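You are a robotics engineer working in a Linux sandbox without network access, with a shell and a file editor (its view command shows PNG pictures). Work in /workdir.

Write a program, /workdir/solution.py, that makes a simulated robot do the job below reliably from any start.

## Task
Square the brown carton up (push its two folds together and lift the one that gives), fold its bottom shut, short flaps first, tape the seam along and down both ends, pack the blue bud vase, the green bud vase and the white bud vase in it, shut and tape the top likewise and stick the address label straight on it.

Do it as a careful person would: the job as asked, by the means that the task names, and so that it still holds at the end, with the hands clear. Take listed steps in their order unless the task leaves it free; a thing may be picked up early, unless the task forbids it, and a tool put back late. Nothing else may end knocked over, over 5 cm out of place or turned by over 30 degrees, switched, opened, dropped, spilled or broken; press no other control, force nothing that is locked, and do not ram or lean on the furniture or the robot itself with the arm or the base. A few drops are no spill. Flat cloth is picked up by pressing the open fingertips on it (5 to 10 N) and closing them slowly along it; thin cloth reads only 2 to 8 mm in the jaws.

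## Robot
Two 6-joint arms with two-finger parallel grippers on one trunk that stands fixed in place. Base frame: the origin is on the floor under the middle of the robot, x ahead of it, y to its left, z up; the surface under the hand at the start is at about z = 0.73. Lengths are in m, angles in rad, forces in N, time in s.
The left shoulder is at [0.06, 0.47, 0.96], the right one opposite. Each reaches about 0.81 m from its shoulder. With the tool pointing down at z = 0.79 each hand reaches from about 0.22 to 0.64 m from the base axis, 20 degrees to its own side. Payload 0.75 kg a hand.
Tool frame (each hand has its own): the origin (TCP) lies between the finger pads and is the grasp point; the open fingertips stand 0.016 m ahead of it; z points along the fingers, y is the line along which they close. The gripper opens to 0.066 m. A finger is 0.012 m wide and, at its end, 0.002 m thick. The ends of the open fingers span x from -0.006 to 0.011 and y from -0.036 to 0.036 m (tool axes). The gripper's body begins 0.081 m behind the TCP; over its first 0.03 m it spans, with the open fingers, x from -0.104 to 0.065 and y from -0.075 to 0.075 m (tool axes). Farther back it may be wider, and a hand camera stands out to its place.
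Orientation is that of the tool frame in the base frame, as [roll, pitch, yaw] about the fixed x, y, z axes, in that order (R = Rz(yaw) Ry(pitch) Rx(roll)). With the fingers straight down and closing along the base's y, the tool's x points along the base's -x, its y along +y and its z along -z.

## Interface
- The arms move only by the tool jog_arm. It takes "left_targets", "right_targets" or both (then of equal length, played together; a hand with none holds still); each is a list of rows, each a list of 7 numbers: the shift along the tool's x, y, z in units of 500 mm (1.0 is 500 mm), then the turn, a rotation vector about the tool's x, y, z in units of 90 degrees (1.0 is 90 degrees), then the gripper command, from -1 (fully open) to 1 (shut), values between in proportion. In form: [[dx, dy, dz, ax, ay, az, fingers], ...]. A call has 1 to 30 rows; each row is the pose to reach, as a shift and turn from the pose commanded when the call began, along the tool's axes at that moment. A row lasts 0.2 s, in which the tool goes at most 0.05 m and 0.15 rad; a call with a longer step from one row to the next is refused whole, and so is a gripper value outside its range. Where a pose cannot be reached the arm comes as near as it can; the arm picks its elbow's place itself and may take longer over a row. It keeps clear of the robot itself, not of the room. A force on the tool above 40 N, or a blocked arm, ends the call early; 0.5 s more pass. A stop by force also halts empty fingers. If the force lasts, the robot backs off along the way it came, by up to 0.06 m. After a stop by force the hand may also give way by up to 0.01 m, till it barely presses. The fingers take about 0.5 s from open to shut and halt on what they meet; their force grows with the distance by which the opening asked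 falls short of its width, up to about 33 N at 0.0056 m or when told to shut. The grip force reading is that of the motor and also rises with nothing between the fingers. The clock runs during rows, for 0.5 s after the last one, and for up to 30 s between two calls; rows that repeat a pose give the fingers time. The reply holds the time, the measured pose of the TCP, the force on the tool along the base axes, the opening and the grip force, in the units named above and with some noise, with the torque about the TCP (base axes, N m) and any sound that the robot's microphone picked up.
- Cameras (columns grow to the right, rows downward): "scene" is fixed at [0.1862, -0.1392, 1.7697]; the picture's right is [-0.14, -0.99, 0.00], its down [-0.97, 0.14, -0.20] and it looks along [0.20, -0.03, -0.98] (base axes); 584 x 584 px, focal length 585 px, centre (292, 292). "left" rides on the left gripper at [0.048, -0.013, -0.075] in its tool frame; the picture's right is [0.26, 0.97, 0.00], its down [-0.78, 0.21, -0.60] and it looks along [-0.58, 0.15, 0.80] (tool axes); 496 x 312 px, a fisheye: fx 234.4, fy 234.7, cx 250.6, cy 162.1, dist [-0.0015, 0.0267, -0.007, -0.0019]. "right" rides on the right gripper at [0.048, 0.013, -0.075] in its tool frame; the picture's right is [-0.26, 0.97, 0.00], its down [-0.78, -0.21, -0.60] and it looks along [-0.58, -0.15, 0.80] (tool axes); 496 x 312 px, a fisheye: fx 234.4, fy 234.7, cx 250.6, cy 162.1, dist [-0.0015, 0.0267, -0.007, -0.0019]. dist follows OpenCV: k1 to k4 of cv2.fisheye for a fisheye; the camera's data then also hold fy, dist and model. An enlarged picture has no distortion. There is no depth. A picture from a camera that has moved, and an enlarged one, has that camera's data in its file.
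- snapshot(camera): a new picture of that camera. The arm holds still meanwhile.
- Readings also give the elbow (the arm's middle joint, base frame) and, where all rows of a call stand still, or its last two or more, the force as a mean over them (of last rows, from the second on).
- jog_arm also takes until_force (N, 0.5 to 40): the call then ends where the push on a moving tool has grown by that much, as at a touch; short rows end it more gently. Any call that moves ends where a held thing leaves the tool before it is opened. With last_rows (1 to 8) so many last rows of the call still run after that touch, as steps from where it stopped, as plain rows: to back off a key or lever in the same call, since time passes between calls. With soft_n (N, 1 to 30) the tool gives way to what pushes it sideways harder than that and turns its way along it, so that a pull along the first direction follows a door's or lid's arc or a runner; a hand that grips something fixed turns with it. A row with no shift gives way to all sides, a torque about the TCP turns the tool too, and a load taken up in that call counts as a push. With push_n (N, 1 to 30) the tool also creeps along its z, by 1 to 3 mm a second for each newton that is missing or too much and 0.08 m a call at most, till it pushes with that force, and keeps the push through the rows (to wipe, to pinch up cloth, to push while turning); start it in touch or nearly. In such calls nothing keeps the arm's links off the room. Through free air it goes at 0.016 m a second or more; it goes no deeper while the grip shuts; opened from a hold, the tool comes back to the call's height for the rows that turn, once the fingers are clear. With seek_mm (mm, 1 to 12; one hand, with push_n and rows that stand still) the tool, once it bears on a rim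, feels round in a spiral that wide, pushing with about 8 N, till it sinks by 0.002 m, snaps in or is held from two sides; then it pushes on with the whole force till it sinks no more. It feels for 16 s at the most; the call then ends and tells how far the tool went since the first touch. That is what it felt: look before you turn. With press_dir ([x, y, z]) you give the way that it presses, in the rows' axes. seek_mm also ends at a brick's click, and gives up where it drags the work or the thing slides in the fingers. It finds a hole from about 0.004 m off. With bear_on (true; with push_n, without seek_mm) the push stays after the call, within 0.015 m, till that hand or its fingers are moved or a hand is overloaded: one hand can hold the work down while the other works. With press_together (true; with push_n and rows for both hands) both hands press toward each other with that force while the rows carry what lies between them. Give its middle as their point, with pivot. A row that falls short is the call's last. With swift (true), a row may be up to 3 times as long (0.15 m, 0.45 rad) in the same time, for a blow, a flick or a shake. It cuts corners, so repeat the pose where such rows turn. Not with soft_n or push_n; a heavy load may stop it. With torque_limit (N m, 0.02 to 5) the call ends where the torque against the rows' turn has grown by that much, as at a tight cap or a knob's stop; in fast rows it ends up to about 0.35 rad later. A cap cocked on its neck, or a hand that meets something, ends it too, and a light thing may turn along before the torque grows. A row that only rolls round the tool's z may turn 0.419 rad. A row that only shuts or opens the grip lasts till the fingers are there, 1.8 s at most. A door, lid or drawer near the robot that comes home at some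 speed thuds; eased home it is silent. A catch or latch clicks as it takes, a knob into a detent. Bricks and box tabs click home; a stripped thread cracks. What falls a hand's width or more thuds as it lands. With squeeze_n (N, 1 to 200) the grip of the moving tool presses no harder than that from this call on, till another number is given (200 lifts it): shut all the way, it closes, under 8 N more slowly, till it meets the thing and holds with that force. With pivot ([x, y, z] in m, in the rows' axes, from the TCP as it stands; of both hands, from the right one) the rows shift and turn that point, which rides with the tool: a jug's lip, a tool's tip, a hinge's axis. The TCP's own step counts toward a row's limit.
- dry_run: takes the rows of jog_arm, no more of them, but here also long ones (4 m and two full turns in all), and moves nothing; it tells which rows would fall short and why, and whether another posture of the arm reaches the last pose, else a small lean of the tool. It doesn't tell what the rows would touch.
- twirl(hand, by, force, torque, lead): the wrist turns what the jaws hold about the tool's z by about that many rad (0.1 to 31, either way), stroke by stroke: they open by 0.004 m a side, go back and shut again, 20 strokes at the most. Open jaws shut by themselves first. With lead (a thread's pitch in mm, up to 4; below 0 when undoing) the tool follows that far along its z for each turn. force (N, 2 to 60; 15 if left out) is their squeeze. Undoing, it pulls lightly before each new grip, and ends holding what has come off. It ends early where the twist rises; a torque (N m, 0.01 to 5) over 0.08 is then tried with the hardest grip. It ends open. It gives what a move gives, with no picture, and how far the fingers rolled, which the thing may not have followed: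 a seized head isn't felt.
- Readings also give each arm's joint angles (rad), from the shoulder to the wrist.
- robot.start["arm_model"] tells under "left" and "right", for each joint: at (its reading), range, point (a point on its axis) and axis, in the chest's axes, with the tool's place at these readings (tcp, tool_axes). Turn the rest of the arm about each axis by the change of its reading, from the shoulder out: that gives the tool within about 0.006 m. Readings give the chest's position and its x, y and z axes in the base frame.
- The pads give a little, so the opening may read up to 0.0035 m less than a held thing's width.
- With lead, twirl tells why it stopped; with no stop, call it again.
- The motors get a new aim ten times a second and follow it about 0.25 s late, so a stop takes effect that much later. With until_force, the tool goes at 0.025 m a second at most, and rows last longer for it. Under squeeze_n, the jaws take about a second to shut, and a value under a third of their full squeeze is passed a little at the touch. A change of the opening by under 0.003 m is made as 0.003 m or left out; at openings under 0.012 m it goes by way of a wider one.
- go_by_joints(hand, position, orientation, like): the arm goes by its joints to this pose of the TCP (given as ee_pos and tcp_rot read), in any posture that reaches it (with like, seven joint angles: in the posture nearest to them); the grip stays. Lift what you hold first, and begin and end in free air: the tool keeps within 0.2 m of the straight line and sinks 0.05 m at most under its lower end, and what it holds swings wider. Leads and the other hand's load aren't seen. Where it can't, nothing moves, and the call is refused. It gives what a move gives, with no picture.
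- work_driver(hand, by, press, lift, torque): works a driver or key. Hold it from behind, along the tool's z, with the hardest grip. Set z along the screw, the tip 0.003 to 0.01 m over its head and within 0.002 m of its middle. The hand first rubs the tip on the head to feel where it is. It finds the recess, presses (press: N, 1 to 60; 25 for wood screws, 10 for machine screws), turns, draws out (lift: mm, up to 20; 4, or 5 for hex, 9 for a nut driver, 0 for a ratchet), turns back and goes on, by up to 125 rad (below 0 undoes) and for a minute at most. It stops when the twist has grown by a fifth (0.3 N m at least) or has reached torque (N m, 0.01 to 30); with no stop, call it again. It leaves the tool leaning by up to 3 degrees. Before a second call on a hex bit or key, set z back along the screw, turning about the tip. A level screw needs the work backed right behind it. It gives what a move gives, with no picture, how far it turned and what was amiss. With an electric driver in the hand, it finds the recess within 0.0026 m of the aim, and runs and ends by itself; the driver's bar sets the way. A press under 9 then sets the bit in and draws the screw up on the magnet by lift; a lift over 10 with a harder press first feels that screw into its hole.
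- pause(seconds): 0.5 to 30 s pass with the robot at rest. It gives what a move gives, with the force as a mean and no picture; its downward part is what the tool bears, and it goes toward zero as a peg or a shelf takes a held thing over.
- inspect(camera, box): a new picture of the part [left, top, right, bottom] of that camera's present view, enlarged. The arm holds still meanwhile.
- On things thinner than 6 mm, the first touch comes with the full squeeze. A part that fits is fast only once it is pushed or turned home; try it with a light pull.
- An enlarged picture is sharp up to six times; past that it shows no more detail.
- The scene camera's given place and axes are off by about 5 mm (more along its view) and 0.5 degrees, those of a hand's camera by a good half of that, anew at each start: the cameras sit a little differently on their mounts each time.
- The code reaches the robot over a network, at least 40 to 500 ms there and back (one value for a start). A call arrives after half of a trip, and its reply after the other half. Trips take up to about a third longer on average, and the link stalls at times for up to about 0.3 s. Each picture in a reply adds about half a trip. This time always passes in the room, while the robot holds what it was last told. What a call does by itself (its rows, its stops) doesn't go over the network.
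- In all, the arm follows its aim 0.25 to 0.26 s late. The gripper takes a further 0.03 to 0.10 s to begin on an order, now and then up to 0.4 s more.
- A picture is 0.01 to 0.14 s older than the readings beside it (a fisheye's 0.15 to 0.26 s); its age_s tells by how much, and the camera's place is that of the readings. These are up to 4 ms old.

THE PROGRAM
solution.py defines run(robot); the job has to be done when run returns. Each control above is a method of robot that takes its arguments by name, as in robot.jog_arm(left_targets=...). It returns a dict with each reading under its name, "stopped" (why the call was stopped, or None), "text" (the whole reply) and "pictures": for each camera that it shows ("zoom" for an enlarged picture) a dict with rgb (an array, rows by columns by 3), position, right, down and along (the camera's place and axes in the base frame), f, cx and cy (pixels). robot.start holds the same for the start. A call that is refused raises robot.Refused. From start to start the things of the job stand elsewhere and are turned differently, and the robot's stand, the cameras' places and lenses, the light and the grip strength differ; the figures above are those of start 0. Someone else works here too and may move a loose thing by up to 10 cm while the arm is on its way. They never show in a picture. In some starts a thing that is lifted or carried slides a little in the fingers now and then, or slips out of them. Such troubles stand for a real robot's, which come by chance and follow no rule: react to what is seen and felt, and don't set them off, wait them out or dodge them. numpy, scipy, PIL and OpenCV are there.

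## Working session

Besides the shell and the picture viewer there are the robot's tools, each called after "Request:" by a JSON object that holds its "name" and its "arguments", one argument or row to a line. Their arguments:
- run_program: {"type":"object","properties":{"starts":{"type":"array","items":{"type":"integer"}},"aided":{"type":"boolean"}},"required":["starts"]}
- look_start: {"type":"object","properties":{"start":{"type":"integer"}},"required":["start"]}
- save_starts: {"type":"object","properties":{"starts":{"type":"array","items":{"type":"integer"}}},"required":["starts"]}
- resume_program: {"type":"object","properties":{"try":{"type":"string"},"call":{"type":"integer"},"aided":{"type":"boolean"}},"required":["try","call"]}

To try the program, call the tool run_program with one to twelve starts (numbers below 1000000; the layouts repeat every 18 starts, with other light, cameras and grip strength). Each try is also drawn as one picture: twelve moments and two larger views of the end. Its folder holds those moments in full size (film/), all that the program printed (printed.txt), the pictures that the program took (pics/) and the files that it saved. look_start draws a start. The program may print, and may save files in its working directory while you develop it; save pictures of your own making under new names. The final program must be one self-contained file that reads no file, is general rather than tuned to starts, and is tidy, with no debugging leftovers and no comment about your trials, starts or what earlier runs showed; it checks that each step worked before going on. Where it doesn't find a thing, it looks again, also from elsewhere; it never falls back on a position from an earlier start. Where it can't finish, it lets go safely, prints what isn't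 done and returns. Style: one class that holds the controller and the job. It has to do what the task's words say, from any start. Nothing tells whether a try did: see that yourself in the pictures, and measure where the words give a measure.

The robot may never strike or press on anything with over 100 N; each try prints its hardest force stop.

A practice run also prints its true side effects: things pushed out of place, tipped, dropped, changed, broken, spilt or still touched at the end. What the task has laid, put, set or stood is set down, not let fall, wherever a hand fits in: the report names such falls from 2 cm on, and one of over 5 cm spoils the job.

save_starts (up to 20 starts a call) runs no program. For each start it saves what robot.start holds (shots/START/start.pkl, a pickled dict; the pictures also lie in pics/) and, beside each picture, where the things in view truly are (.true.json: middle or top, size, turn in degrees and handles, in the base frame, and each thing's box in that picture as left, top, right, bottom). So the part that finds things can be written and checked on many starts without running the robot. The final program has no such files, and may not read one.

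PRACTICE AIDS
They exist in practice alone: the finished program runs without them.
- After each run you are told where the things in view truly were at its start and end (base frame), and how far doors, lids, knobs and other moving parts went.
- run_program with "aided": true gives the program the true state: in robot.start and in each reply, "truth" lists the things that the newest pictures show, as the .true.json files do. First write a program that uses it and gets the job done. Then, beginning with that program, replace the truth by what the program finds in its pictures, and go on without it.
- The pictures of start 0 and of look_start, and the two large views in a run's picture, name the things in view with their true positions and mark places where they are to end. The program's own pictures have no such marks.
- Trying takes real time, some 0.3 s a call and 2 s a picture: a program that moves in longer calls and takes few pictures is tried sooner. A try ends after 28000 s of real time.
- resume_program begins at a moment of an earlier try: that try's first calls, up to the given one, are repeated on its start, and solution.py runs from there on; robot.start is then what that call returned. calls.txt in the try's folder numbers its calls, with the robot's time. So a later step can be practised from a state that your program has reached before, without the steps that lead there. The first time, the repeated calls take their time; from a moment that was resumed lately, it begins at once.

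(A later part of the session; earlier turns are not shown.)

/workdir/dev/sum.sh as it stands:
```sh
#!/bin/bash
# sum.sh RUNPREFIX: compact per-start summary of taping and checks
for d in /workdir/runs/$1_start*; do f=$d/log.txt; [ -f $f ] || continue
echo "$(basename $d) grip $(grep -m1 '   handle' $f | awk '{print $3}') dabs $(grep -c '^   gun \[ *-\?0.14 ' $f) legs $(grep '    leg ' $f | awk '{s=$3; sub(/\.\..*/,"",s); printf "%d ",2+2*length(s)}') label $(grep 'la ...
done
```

Request:
{"name": "run_program", "arguments": {
  "starts": [4054,4052,4058,4060,4061,4063]
}}

```text
start 4054: the program ran to its end; ended at 2176 s after 1390 calls; force stops 0; side effects: none; picture: runs/147_start4054/film.png
truly, at the start (base frame, m): bud vase middle [0.444, 0.028, 0.777], turned 8.0 degrees; brown carton inside top [0.432, -0.264, 0.798], turned -113.0 degrees; bud vase middle [0.35, 0.006, 0.777], turned 8.0 degrees; bud vase middle [0.414, -0.064, 0.777], turned 8.0 degrees; address label middle [0.581, -0.046, 0.805], turned -61.0 degrees; vase board middle [0.403, -0.022, 0.736], turned -172.0 degrees; brown carton back bottom flap middle [0.346, -0.369, 0.74], turned to 0.0 degrees (shut 90.0, open 0.0); label feeder middle [0.609, -0.03, 0.767], turned -61.0 degrees; brown carton back wall middle [0.421, -0.4, 0.74], turned to 178.0 degrees (shut 90.0, open 0.0); brown carton left bottom flap middle [0.414, -0.218, 0.738], turned to 0.0 degrees (shut 90.0, open 0.0); brown carton front bottom flap middle [0.396, -0.249, 0.732], turned to 0.0 degrees (shut 90.0, open 0.0); brown carton left wall middle [0.485, -0.248, 0.738], turned to 2.0 degrees (shut 90.0, open 0.0); brown carton back top flap middle [0.496, -0.432, 0.74], turned to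 0.0 degrees (shut 90.0, open 0.0); brown carton front top flap middle [0.546, -0.312, 0.732], turned to 0.0 degrees (shut 90.0, open 0.0); brown carton left top flap middle [0.556, -0.278, 0.738], turned to 0.0 degrees (shut 90.0, open 0.0); red tape gun middle [0.475, -0.626, 0.759], turned 4.0 degrees
truly, at the end (base frame, m): brown carton middle [0.446, -0.161, 0.78], turned -39.0 degrees; address label middle [0.427, -0.192, 0.83], turned -129.0 degrees; brown carton left top flap middle [0.352, -0.17, 0.824], turned to 90.1 degrees (shut 90.0, open 0.0); brown carton back top flap middle [0.385, -0.241, 0.828], turned to 89.6 degrees (shut 90.0, open 0.0); brown carton left wall middle [0.326, -0.15, 0.78], turned to 89.0 degrees (shut 90.0, open 0.0); brown carton back wall middle [0.364, -0.266, 0.78], turned to 91.0 degrees (shut 90.0, open 0.0); brown carton front top flap middle [0.425, -0.187, 0.828], turned to 90.4 degrees (shut 90.0, open 0.0); brown carton right top flap middle [0.458, -0.257, 0.824], turned to 90.1 degrees (shut 90.0, open 0.0); brown carton right wall middle [0.484, -0.278, 0.78], turned to 89.0 degrees (shut 90.0, open 0.0); vase board middle [0.398, 0.019, 0.736], turned -173.0 degrees
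truly, parts that move: brown carton back bottom flap turns from 90 (shut) to 0 (open) degrees: 0 at the start, -28.2 to 90.8 on the way, 90 at the end; brown carton back wall turns from 90 (shut) to 0 (open) degrees: 178 at the start, 45 to 178 on the way, 91 at the end; brown carton left bottom flap turns from 90 (shut) to 0 (open) degrees: 0 at the start, 0 to 140.5 on the way, 89.7 at the end; brown carton front bottom flap turns from 90 (shut) to 0 (open) degrees: 0 at the start, -23.5 to 90.6 on the way, 90 at the end; brown carton left wall turns from 90 (shut) to 0 (open) degrees: 2 at the start, 2 to 135.1 on the way, 89 at the end; brown carton back top flap turns from 90 (shut) to 0 (open) degrees: 0 at the start, -24.3 to 90.4 on the way, 89.6 at the end; brown carton front top flap turns from 90 (shut) to 0 (open) degrees: 0 at the start, -23.2 to 90.4 on the way, 90.4 at the end; brown carton left top flap turns from 90 (shut) to 0 (open) degrees: 0 at the start, 0 to 138.7 on the way, 90.1 at the end
TROUBLE 4 call 276 <run_path>.Trouble: the carton has been moved
TROUBLE 5 call 507 <run_path>.Trouble: the tape has torn
TROUBLE 12 call 1194 <run_path>.Trouble: the right hand has lost its hold
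end 2176.1 calls 1388 real 1527 step 14 MB 232

start 4052: the program ran to its end; ended at 1875 s after 1290 calls; force stops 0; side effects: none; picture: runs/147_start4052/film.png
truly, at the start (base frame, m): brown carton middle [0.481, -0.206, 0.732], turned -89.0 degrees; bud vase middle [0.383, 0.098, 0.777], turned 88.0 degrees; brown carton inside top [0.439, -0.207, 0.798], turned -89.0 degrees; bud vase middle [0.388, 0.002, 0.777], turned 88.0 degrees; bud vase middle [0.467, 0.053, 0.777], turned 88.0 degrees; address label middle [0.594, 0.073, 0.805], turned -88.0 degrees; vase board middle [0.424, 0.049, 0.736], turned -92.0 degrees; brown carton back bottom flap middle [0.402, -0.338, 0.74], turned to 0.0 degrees (shut 90.0, open 0.0); brown carton back wall middle [0.484, -0.336, 0.74], turned to 178.0 degrees (shut 90.0, open 0.0); brown carton front bottom flap middle [0.4, -0.208, 0.732], turned to 0.0 degrees (shut 90.0, open 0.0); brown carton left bottom flap middle [0.403, -0.173, 0.738], turned to 0.0 degrees (shut 90.0, open 0.0); brown carton left wall middle [0.48, -0.171, 0.738], turned to 2.0 degrees (shut 90.0, open 0.0); brown carton back top flap middle [0.565, -0.334, 0.74], turned to 0.0 degrees (shut 90.0, open 0.0); brown carton front top flap middle [0.562, -0.204, 0.732], turned to 0.0 degrees (shut 90.0, open 0.0); brown carton left top flap middle [0.558, -0.169, 0.738], turned to 0.0 degrees (shut 90.0, open 0.0); red tape gun middle [0.51, -0.51, 0.759], turned 12.0 degrees
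truly, at the end (base frame, m): brown carton middle [0.457, -0.12, 0.78], turned -39.0 degrees; address label middle [0.441, -0.148, 0.83], turned -129.0 degrees; brown carton back top flap middle [0.395, -0.199, 0.828], turned to 89.6 degrees (shut 90.0, open 0.0); brown carton left top flap middle [0.363, -0.129, 0.824], turned to 90.0 degrees (shut 90.0, open 0.0); brown carton back wall middle [0.374, -0.225, 0.78], turned to 91.1 degrees (shut 90.0, open 0.0); brown carton left wall middle [0.336, -0.108, 0.78], turned to 88.9 degrees (shut 90.0, open 0.0); brown carton front top flap middle [0.436, -0.146, 0.828], turned to 90.4 degrees (shut 90.0, open 0.0); brown carton right top flap middle [0.468, -0.216, 0.824], turned to 90.1 degrees (shut 90.0, open 0.0); brown carton left bottom flap middle [0.363, -0.129, 0.735], turned to 89.6 degrees (shut 90.0, open 0.0); brown carton right wall middle [0.494, -0.237, 0.78], turned to 88.9 degrees (shut 90.0, open 0.0); vase board middle [0.427, 0.086, 0.736], turned -93.0 degrees
truly, parts that move: brown carton back bottom flap turns from 90 (shut) to 0 (open) degrees: 0 at the start, -27.5 to 90.4 on the way, 90 at the end; brown carton back wall turns from 90 (shut) to 0 (open) degrees: 178 at the start, 45 to 178 on the way, 91.1 at the end; brown carton front bottom flap turns from 90 (shut) to 0 (open) degrees: 0 at the start, -19.2 to 90.4 on the way, 90 at the end; brown carton left bottom flap turns from 90 (shut) to 0 (open) degrees: 0 at the start, 0 to 140.5 on the way, 89.6 at the end; brown carton left wall turns from 90 (shut) to 0 (open) degrees: 2 at the start, 2 to 135.1 on the way, 88.9 at the end; brown carton back top flap turns from 90 (shut) to 0 (open) degrees: 0 at the start, -20.5 to 90.4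 on the way, 89.6 at the end; brown carton front top flap turns from 90 (shut) to 0 (open) degrees: 0 at the start, -22 to 90.4 on the way, 90.4 at the end; brown carton left top flap turns from 90 (shut) to 0 (open) degrees: 0 at the start, 0 to 139 on the way, 90 at the end
TROUBLE 5 call 412 <run_path>.Trouble: the tape has torn
TROUBLE 5 call 420 <run_path>.Trouble: the tape has torn
end 1875.2 calls 1290 real 1345 step 14 MB 233

start 4058: the program ran to its end; ended at 1748 s after 1130 calls; force stops 0; side effects: none; picture: runs/147_start4058/film.png
truly, at the start (base frame, m): brown carton middle [0.401, -0.127, 0.732], turned -82.0 degrees; bud vase middle [0.348, 0.215, 0.777], turned 75.0 degrees; brown carton inside top [0.359, -0.133, 0.798], turned -82.0 degrees; bud vase middle [0.331, 0.12, 0.777], turned 75.0 degrees; bud vase middle [0.42, 0.151, 0.777], turned 75.0 degrees; address label middle [0.538, 0.106, 0.805], turned -89.0 degrees; brown carton left bottom flap middle [0.319, -0.103, 0.738], turned to 0.0 degrees (shut 90.0, open 0.0); brown carton left wall middle [0.396, -0.092, 0.738], turned to 2.0 degrees (shut 90.0, open 0.0); vase board middle [0.377, 0.157, 0.736], turned -105.0 degrees; brown carton front bottom flap middle [0.321, -0.138, 0.732], turned to 0.0 degrees (shut 90.0, open 0.0); brown carton left top flap middle [0.473, -0.081, 0.738], turned to 0.0 degrees (shut 90.0, open 0.0); brown carton front top flap middle [0.482, -0.115, 0.732], turned to 0.0 degrees (shut 90.0, open 0.0); brown carton back bottom flap middle [0.339, -0.267, 0.74], turned to 0.0 degrees (shut 90.0, open 0.0); brown carton back wall middle [0.42, -0.255, 0.74], turned to 178.0 degrees (shut 90.0, open 0.0); brown carton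 back top flap middle [0.5, -0.243, 0.74], turned to 0.0 degrees (shut 90.0, open 0.0); label feeder middle [0.57, 0.106, 0.767], turned -89.0 degrees
truly, at the end (base frame, m): brown carton middle [0.454, -0.112, 0.78], turned -42.0 degrees; address label middle [0.437, -0.139, 0.83], turned -130.0 degrees; brown carton back top flap middle [0.388, -0.188, 0.828], turned to 89.7 degrees (shut 90.0, open 0.0); brown carton left top flap middle [0.359, -0.116, 0.824], turned to 90.0 degrees (shut 90.0, open 0.0); brown carton back wall middle [0.366, -0.213, 0.78], turned to 90.7 degrees (shut 90.0, open 0.0); brown carton left wall middle [0.334, -0.095, 0.78], turned to 89.3 degrees (shut 90.0, open 0.0); brown carton front top flap middle [0.432, -0.136, 0.828], turned to 90.4 degrees (shut 90.0, open 0.0); vase board middle [0.377, 0.157, 0.736], turned -105.0 degrees; brown carton right top flap middle [0.461, -0.208, 0.824], turned to 90.0 degrees (shut 90.0, open 0.0); brown carton right wall middle [0.486, -0.23, 0.78], turned to 89.3 degrees (shut 90.0, open 0.0)
truly, parts that move: brown carton left bottom flap turns from 90 (shut) to 0 (open) degrees: 0 at the start, 0 to 138.6 on the way, 89.6 at the end; brown carton left wall turns from 90 (shut) to 0 (open) degrees: 2 at the start, 2 to 135 on the way, 89.3 at the end; brown carton front bottom flap turns from 90 (shut) to 0 (open) degrees: 0 at the start, -21.8 to 90.4 on the way, 90 at the end; brown carton left top flap turns from 90 (shut) to 0 (open) degrees: 0 at the start, 0 to 138.8 on the way, 90 at the end; brown carton front top flap turns from 90 (shut) to 0 (open) degrees: 0 at the start, -23.4 to 90.4 on the way, 90.4 at the end; brown carton back bottom flap turns from 90 (shut) to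 0 (open) degrees: 0 at the start, -27.3 to 90.4 on the way, 90 at the end; brown carton back wall turns from 90 (shut) to 0 (open) degrees: 178 at the start, 45 to 178 on the way, 90.7 at the end; brown carton back top flap turns from 90 (shut) to 0 (open) degrees: 0 at the start, -26 to 90.4 on the way, 89.7 at the end
TROUBLE 8 call 584 <run_path>.Trouble: the left hand has lost its hold
end 1747.7 calls 1126 real 1223 step 14 MB 232

start 4060: the program ran to its end; ended at 1847 s after 1143 calls; force stops 0; side effects: none; picture: runs/147_start4060/film.png
truly, at the start (base frame, m): brown carton middle [0.365, -0.179, 0.732], turned -77.0 degrees; bud vase middle [0.392, 0.193, 0.777], turned -6.0 degrees; brown carton inside top [0.324, -0.188, 0.798], turned -77.0 degrees; bud vase middle [0.295, 0.196, 0.777], turned -6.0 degrees; bud vase middle [0.34, 0.112, 0.777], turned -6.0 degrees; address label middle [0.503, 0.055, 0.805], turned -90.0 degrees; brown carton left bottom flap middle [0.282, -0.162, 0.738], turned to 0.0 degrees (shut 90.0, open 0.0); vase board middle [0.339, 0.156, 0.736], turned 174.0 degrees; brown carton left wall middle [0.358, -0.145, 0.738], turned to 2.0 degrees (shut 90.0, open 0.0); brown carton front bottom flap middle [0.286, -0.197, 0.732], turned to 0.0 degrees (shut 90.0, open 0.0); brown carton left top flap middle [0.433, -0.128, 0.738], turned to 0.0 degrees (shut 90.0, open 0.0); brown carton back bottom flap middle [0.314, -0.324, 0.74], turned to 0.0 degrees (shut 90.0, open 0.0); brown carton front top flap middle [0.445, -0.161, 0.732], turned to 0.0 degrees (shut 90.0, open 0.0); brown carton back wall middle [0.393, -0.306, 0.74], turned to 178.0 degrees (shut 90.0, open 0.0); brown carton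 back top flap middle [0.473, -0.288, 0.74], turned to 0.0 degrees (shut 90.0, open 0.0); label feeder middle [0.535, 0.055, 0.767], turned -90.0 degrees
truly, at the end (base frame, m): brown carton middle [0.439, -0.108, 0.78], turned -39.0 degrees; address label middle [0.42, -0.137, 0.83], turned -127.0 degrees; brown carton back top flap middle [0.376, -0.186, 0.828], turned to 89.8 degrees (shut 90.0, open 0.0); brown carton left top flap middle [0.344, -0.116, 0.824], turned to 90.0 degrees (shut 90.0, open 0.0); brown carton back wall middle [0.355, -0.212, 0.78], turned to 90.5 degrees (shut 90.0, open 0.0); brown carton left wall middle [0.318, -0.096, 0.78], turned to 89.5 degrees (shut 90.0, open 0.0); vase board middle [0.344, 0.194, 0.736], turned 173.0 degrees; brown carton front top flap middle [0.418, -0.133, 0.828], turned to 90.4 degrees (shut 90.0, open 0.0); brown carton right wall middle [0.475, -0.224, 0.78], turned to 89.5 degrees (shut 90.0, open 0.0)
truly, parts that move: brown carton left bottom flap turns from 90 (shut) to 0 (open) degrees: 0 at the start, 0 to 138.9 on the way, 89.8 at the end; brown carton left wall turns from 90 (shut) to 0 (open) degrees: 2 at the start, 2 to 135 on the way, 89.5 at the end; brown carton front bottom flap turns from 90 (shut) to 0 (open) degrees: 0 at the start, -21.8 to 90.5 on the way, 90 at the end; brown carton left top flap turns from 90 (shut) to 0 (open) degrees: 0 at the start, 0 to 137.3 on the way, 90 at the end; brown carton back bottom flap turns from 90 (shut) to 0 (open) degrees: 0 at the start, -29.6 to 90.5 on the way, 90 at the end; brown carton front top flap turns from 90 (shut) to 0 (open) degrees: 0 at the start, -24.5 to 90.4 on the way, 90.4 at the end; brown carton back wall turns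 from 90 (shut) to 0 (open) degrees: 178 at the start, 45 to 178 on the way, 90.5 at the end; brown carton back top flap turns from 90 (shut) to 0 (open) degrees: 0 at the start, -24.1 to 90.4 on the way, 89.8 at the end
end 1846.1 calls 1139 real 1273 step 14 MB 233

start 4061: the program ran to its end; ended at 1952 s after 1177 calls; force stops 0; side effects: none; picture: runs/147_start4061/film.png
truly, at the start (base frame, m): brown carton middle [0.388, -0.334, 0.732], turned -63.0 degrees; bud vase middle [0.373, 0.011, 0.777], turned -93.0 degrees; brown carton inside top [0.351, -0.353, 0.798], turned -63.0 degrees; bud vase middle [0.371, 0.107, 0.777], turned -93.0 degrees; bud vase middle [0.29, 0.058, 0.777], turned -93.0 degrees; address label middle [0.477, -0.059, 0.805], turned -80.0 degrees; brown carton left wall middle [0.372, -0.302, 0.738], turned to 2.0 degrees (shut 90.0, open 0.0); vase board middle [0.333, 0.061, 0.736], turned 87.0 degrees; brown carton left bottom flap middle [0.303, -0.338, 0.738], turned to 0.0 degrees (shut 90.0, open 0.0); brown carton left top flap middle [0.441, -0.267, 0.738], turned to 0.0 degrees (shut 90.0, open 0.0); brown carton front bottom flap middle [0.316, -0.371, 0.732], turned to 0.0 degrees (shut 90.0, open 0.0); brown carton front top flap middle [0.46, -0.296, 0.732], turned to 0.0 degrees (shut 90.0, open 0.0); brown carton back wall middle [0.448, -0.449, 0.74], turned to 178.0 degrees (shut 90.0, open 0.0); brown carton back bottom flap middle [0.376, -0.486, 0.74], turned to 0.0 degrees (shut 90.0, open 0.0); brown carton back top flap middle [0.52, -0.412, 0.74], turned to 0.0 degrees (shut 90.0, open 0.0); label feeder middle [0.508, -0.054, 0.767], turned -80.0 degrees
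truly, at the end (base frame, m): brown carton middle [0.438, -0.157, 0.78], turned -39.0 degrees; address label middle [0.416, -0.184, 0.83], turned -129.0 degrees; brown carton left top flap middle [0.343, -0.166, 0.824], turned to 90.0 degrees (shut 90.0, open 0.0); brown carton back top flap middle [0.376, -0.236, 0.828], turned to 89.8 degrees (shut 90.0, open 0.0); brown carton left wall middle [0.317, -0.145, 0.78], turned to 89.4 degrees (shut 90.0, open 0.0); brown carton back wall middle [0.355, -0.261, 0.78], turned to 90.6 degrees (shut 90.0, open 0.0); brown carton front top flap middle [0.417, -0.182, 0.828], turned to 90.4 degrees (shut 90.0, open 0.0); brown carton right top flap middle [0.449, -0.252, 0.824], turned to 90.1 degrees (shut 90.0, open 0.0); vase board middle [0.333, 0.061, 0.736], turned 87.0 degrees; brown carton right wall middle [0.475, -0.273, 0.78], turned to 89.4 degrees (shut 90.0, open 0.0)
truly, parts that move: brown carton left wall turns from 90 (shut) to 0 (open) degrees: 2 at the start, 2 to 135 on the way, 89.4 at the end; brown carton left bottom flap turns from 90 (shut) to 0 (open) degrees: 0 at the start, 0 to 139.1 on the way, 89.6 at the end; brown carton left top flap turns from 90 (shut) to 0 (open) degrees: 0 at the start, 0 to 138.5 on the way, 90 at the end; brown carton front bottom flap turns from 90 (shut) to 0 (open) degrees: 0 at the start, -22.6 to 90.5 on the way, 90 at the end; brown carton front top flap turns from 90 (shut) to 0 (open) degrees: 0 at the start, -25.9 to 90.4 on the way, 90.4 at the end; brown carton back wall turns from 90 (shut) to 0 (open) degrees: 178 at the start, 45 to 178 on the way, 90.6 at the end; brown carton back bottom flap turns from 90 (shut) to 0 (open) degrees: 0 at the start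, -32.3 to 90.5 on the way, 90 at the end; brown carton back top flap turns from 90 (shut) to 0 (open) degrees: 0 at the start, -25.9 to 90.4 on the way, 89.8 at the end
TROUBLE 2 call 160 <run_path>.Trouble: an arm fell short of a pose
TROUBLE 4 call 302 <run_path>.Trouble: the carton has been moved
end 1951.3 calls 1175 real 1315 step 14 MB 233

start 4063: the program ran to its end; ended at 1987 s after 1061 calls; force stops 0; side effects: none; picture: runs/147_start4063/film.png
truly, at the start (base frame, m): brown carton middle [0.443, -0.182, 0.732], turned -98.0 degrees; bud vase middle [0.311, 0.107, 0.777], turned 106.0 degrees; brown carton inside top [0.401, -0.176, 0.798], turned -98.0 degrees; bud vase middle [0.346, 0.018, 0.777], turned 106.0 degrees; bud vase middle [0.406, 0.091, 0.777], turned 106.0 degrees; address label middle [0.527, 0.005, 0.805], turned -84.0 degrees; brown carton back wall middle [0.426, -0.31, 0.74], turned to 178.0 degrees (shut 90.0, open 0.0); brown carton back top flap middle [0.506, -0.321, 0.74], turned to 0.0 degrees (shut 90.0, open 0.0); vase board middle [0.366, 0.074, 0.736], turned -74.0 degrees; brown carton back bottom flap middle [0.345, -0.3, 0.74], turned to 0.0 degrees (shut 90.0, open 0.0); brown carton front top flap middle [0.523, -0.193, 0.732], turned to 0.0 degrees (shut 90.0, open 0.0); brown carton left wall middle [0.447, -0.147, 0.738], turned to 2.0 degrees (shut 90.0, open 0.0); brown carton left top flap middle [0.524, -0.157, 0.738], turned to 0.0 degrees (shut 90.0, open 0.0); brown carton front bottom flap middle [0.362, -0.171, 0.732], turned to 0.0 degrees (shut 90.0, open 0.0); brown carton left bottom flap middle [0.371, -0.137, 0.738], turned to 0.0 degrees (shut 90.0, open 0.0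); label feeder middle [0.559, 0.009, 0.767], turned -84.0 degrees
truly, at the end (base frame, m): brown carton middle [0.442, -0.113, 0.78], turned -40.0 degrees; address label middle [0.417, -0.144, 0.83], turned -128.0 degrees; brown carton back top flap middle [0.378, -0.191, 0.828], turned to 90.0 degrees (shut 90.0, open 0.0); brown carton left top flap middle [0.347, -0.12, 0.824], turned to 90.0 degrees (shut 90.0, open 0.0); brown carton back wall middle [0.357, -0.216, 0.78], turned to 90.8 degrees (shut 90.0, open 0.0); brown carton left wall middle [0.321, -0.099, 0.78], turned to 89.2 degrees (shut 90.0, open 0.0); brown carton front top flap middle [0.42, -0.138, 0.828], turned to 90.4 degrees (shut 90.0, open 0.0); brown carton right top flap middle [0.451, -0.209, 0.824], turned to 90.0 degrees (shut 90.0, open 0.0); vase board middle [0.355, 0.112, 0.736], turned -74.0 degrees; brown carton right wall middle [0.477, -0.23, 0.78], turned to 89.2 degrees (shut 90.0, open 0.0)
truly, parts that move: brown carton back wall turns from 90 (shut) to 0 (open) degrees: 178 at the start, 45 to 178 on the way, 90.8 at the end; brown carton back top flap turns from 90 (shut) to 0 (open) degrees: 0 at the start, -24.6 to 90.4 on the way, 90 at the end; brown carton back bottom flap turns from 90 (shut) to 0 (open) degrees: 0 at the start, -29.5 to 90.5 on the way, 90 at the end; brown carton front top flap turns from 90 (shut) to 0 (open) degrees: 0 at the start, -25.4 to 90.4 on the way, 90.4 at the end; brown carton left wall turns from 90 (shut) to 0 (open) degrees: 2 at the start, 2 to 135 on the way, 89.2 at the end; brown carton left top flap turns from 90 (shut) to 0 (open) degrees: 0 at the start, 0 to 140 on the way, 90 at the end; brown carton front bottom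 flap turns from 90 (shut) to 0 (open) degrees: 0 at the start, -23.2 to 90.5 on the way, 90 at the end; brown carton left bottom flap turns from 90 (shut) to 0 (open) degrees: 0 at the start, 0 to 140 on the way, 89.7 at the end
end 1986.6 calls 1059 real 1339 step 14 MB 232
```

```bash
cd /workdir; dev/sum.sh 147; ls
```

```text
147_start4052 grip 22.0 dabs 64 legs 40 54 58 58  label  3.53 -1.178 0.711 hold (-90,18,38)(90,0,30)
147_start4054 grip 20.7 dabs 63 legs 58 58 58 58  label  0.546 -3.484 -0.028 hold (-90,0,38)(90,0,30)
147_start4058 grip 25.2 dabs 24 legs 58 54 58 58  label  5.934 -1.576 0.796 hold (-90,18,38)(90,0,30)
147_start4060 grip 32.2 dabs 24 legs 58 58 58 58  label  4.745 -4.11 1.961 hold (-90,18,38)(90,0,30)
147_start4061 grip 33.0 dabs 24 legs 58 58 58 58  label -0.255 -0.675 0.554 hold (-90,10,38)(90,10,30)
147_start4063 grip 30.5 dabs 22 legs 58 58 58 58  label -3.638 -4.235 1.94  hold (-90,18,38)(90,0,30)
__pycache__
dev
pics
runs
shots
solution.py
src
src_bak1
src_bak10
src_bak11
src_bak12
src_bak2
src_bak3
src_bak4
src_bak5
src_bak6
src_bak7
src_bak8
src_bak9
start0
view
```

```bash
cd /workdir; cat dev/flt.sh; cat dev/sum.sh; for s in 4052 4054 4058 4060 4061 4063; do echo == $s; cat runs/147_start$s/printed.txt | tail -8; done; wc -l src/[0-9]_*.py
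```

```text
#!/bin/bash
# flt.sh RUN STEP : the log of one step without tracebacks
awk "/^STEP $2 /,/^STEP $(($2+1)) /" /workdir/runs/$1/log.txt | grep -v "^  File\|^    [a-z~^].*(\|Traceback\|^ *[~^]*$\|^<run_path>" | cut -c1-${W:-150}
#!/bin/bash
# sum.sh RUNPREFIX: compact per-start summary of taping and checks
for d in /workdir/runs/$1_start*; do f=$d/log.txt; [ -f $f ] || continue
echo "$(basename $d) grip $(grep -m1 '   handle' $f | awk '{print $3}') dabs $(grep -c '^   gun \[ *-\?0.14 ' $f) legs $(grep '    leg ' $f | awk '{s=$3; sub(/\.\..*/,"",s); printf "%d ",2+2*length(s)}') label $(grep 'label on' $f | tail -1 | sed 's/.*\[\(.*\)\].*/\1/' | tr -s ' ') hold $(grep '   hold' $f | sed 's/.*hold //' | tr -d ' \n')"
done
== 4052
TROUBLE 5 call 412 <run_path>.Trouble: the tape has torn
TROUBLE 5 call 420 <run_path>.Trouble: the tape has torn
end 1875.2 calls 1290 real 1345 step 14 MB 233
== 4054
TROUBLE 4 call 276 <run_path>.Trouble: the carton has been moved
TROUBLE 5 call 507 <run_path>.Trouble: the tape has torn
TROUBLE 12 call 1194 <run_path>.Trouble: the right hand has lost its hold
end 2176.1 calls 1388 real 1527 step 14 MB 232
== 4058
TROUBLE 8 call 584 <run_path>.Trouble: the left hand has lost its hold
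end 1747.7 calls 1126 real 1223 step 14 MB 232
== 4060
end 1846.1 calls 1139 real 1273 step 14 MB 233
== 4061
TROUBLE 2 call 160 <run_path>.Trouble: an arm fell short of a pose
TROUBLE 4 call 302 <run_path>.Trouble: the carton has been moved
end 1951.3 calls 1175 real 1315 step 14 MB 233
== 4063
end 1986.6 calls 1059 real 1339 step 14 MB 232
   294 src/1_base.py
   137 src/2_models.py
   226 src/3_vision.py
    51 src/4_calibration.py
   430 src/5_moves.py
   313 src/6_control.py
   238 src/7_find.py
   719 src/8_stages.py
   168 src/9_job.py
  2576 total
```

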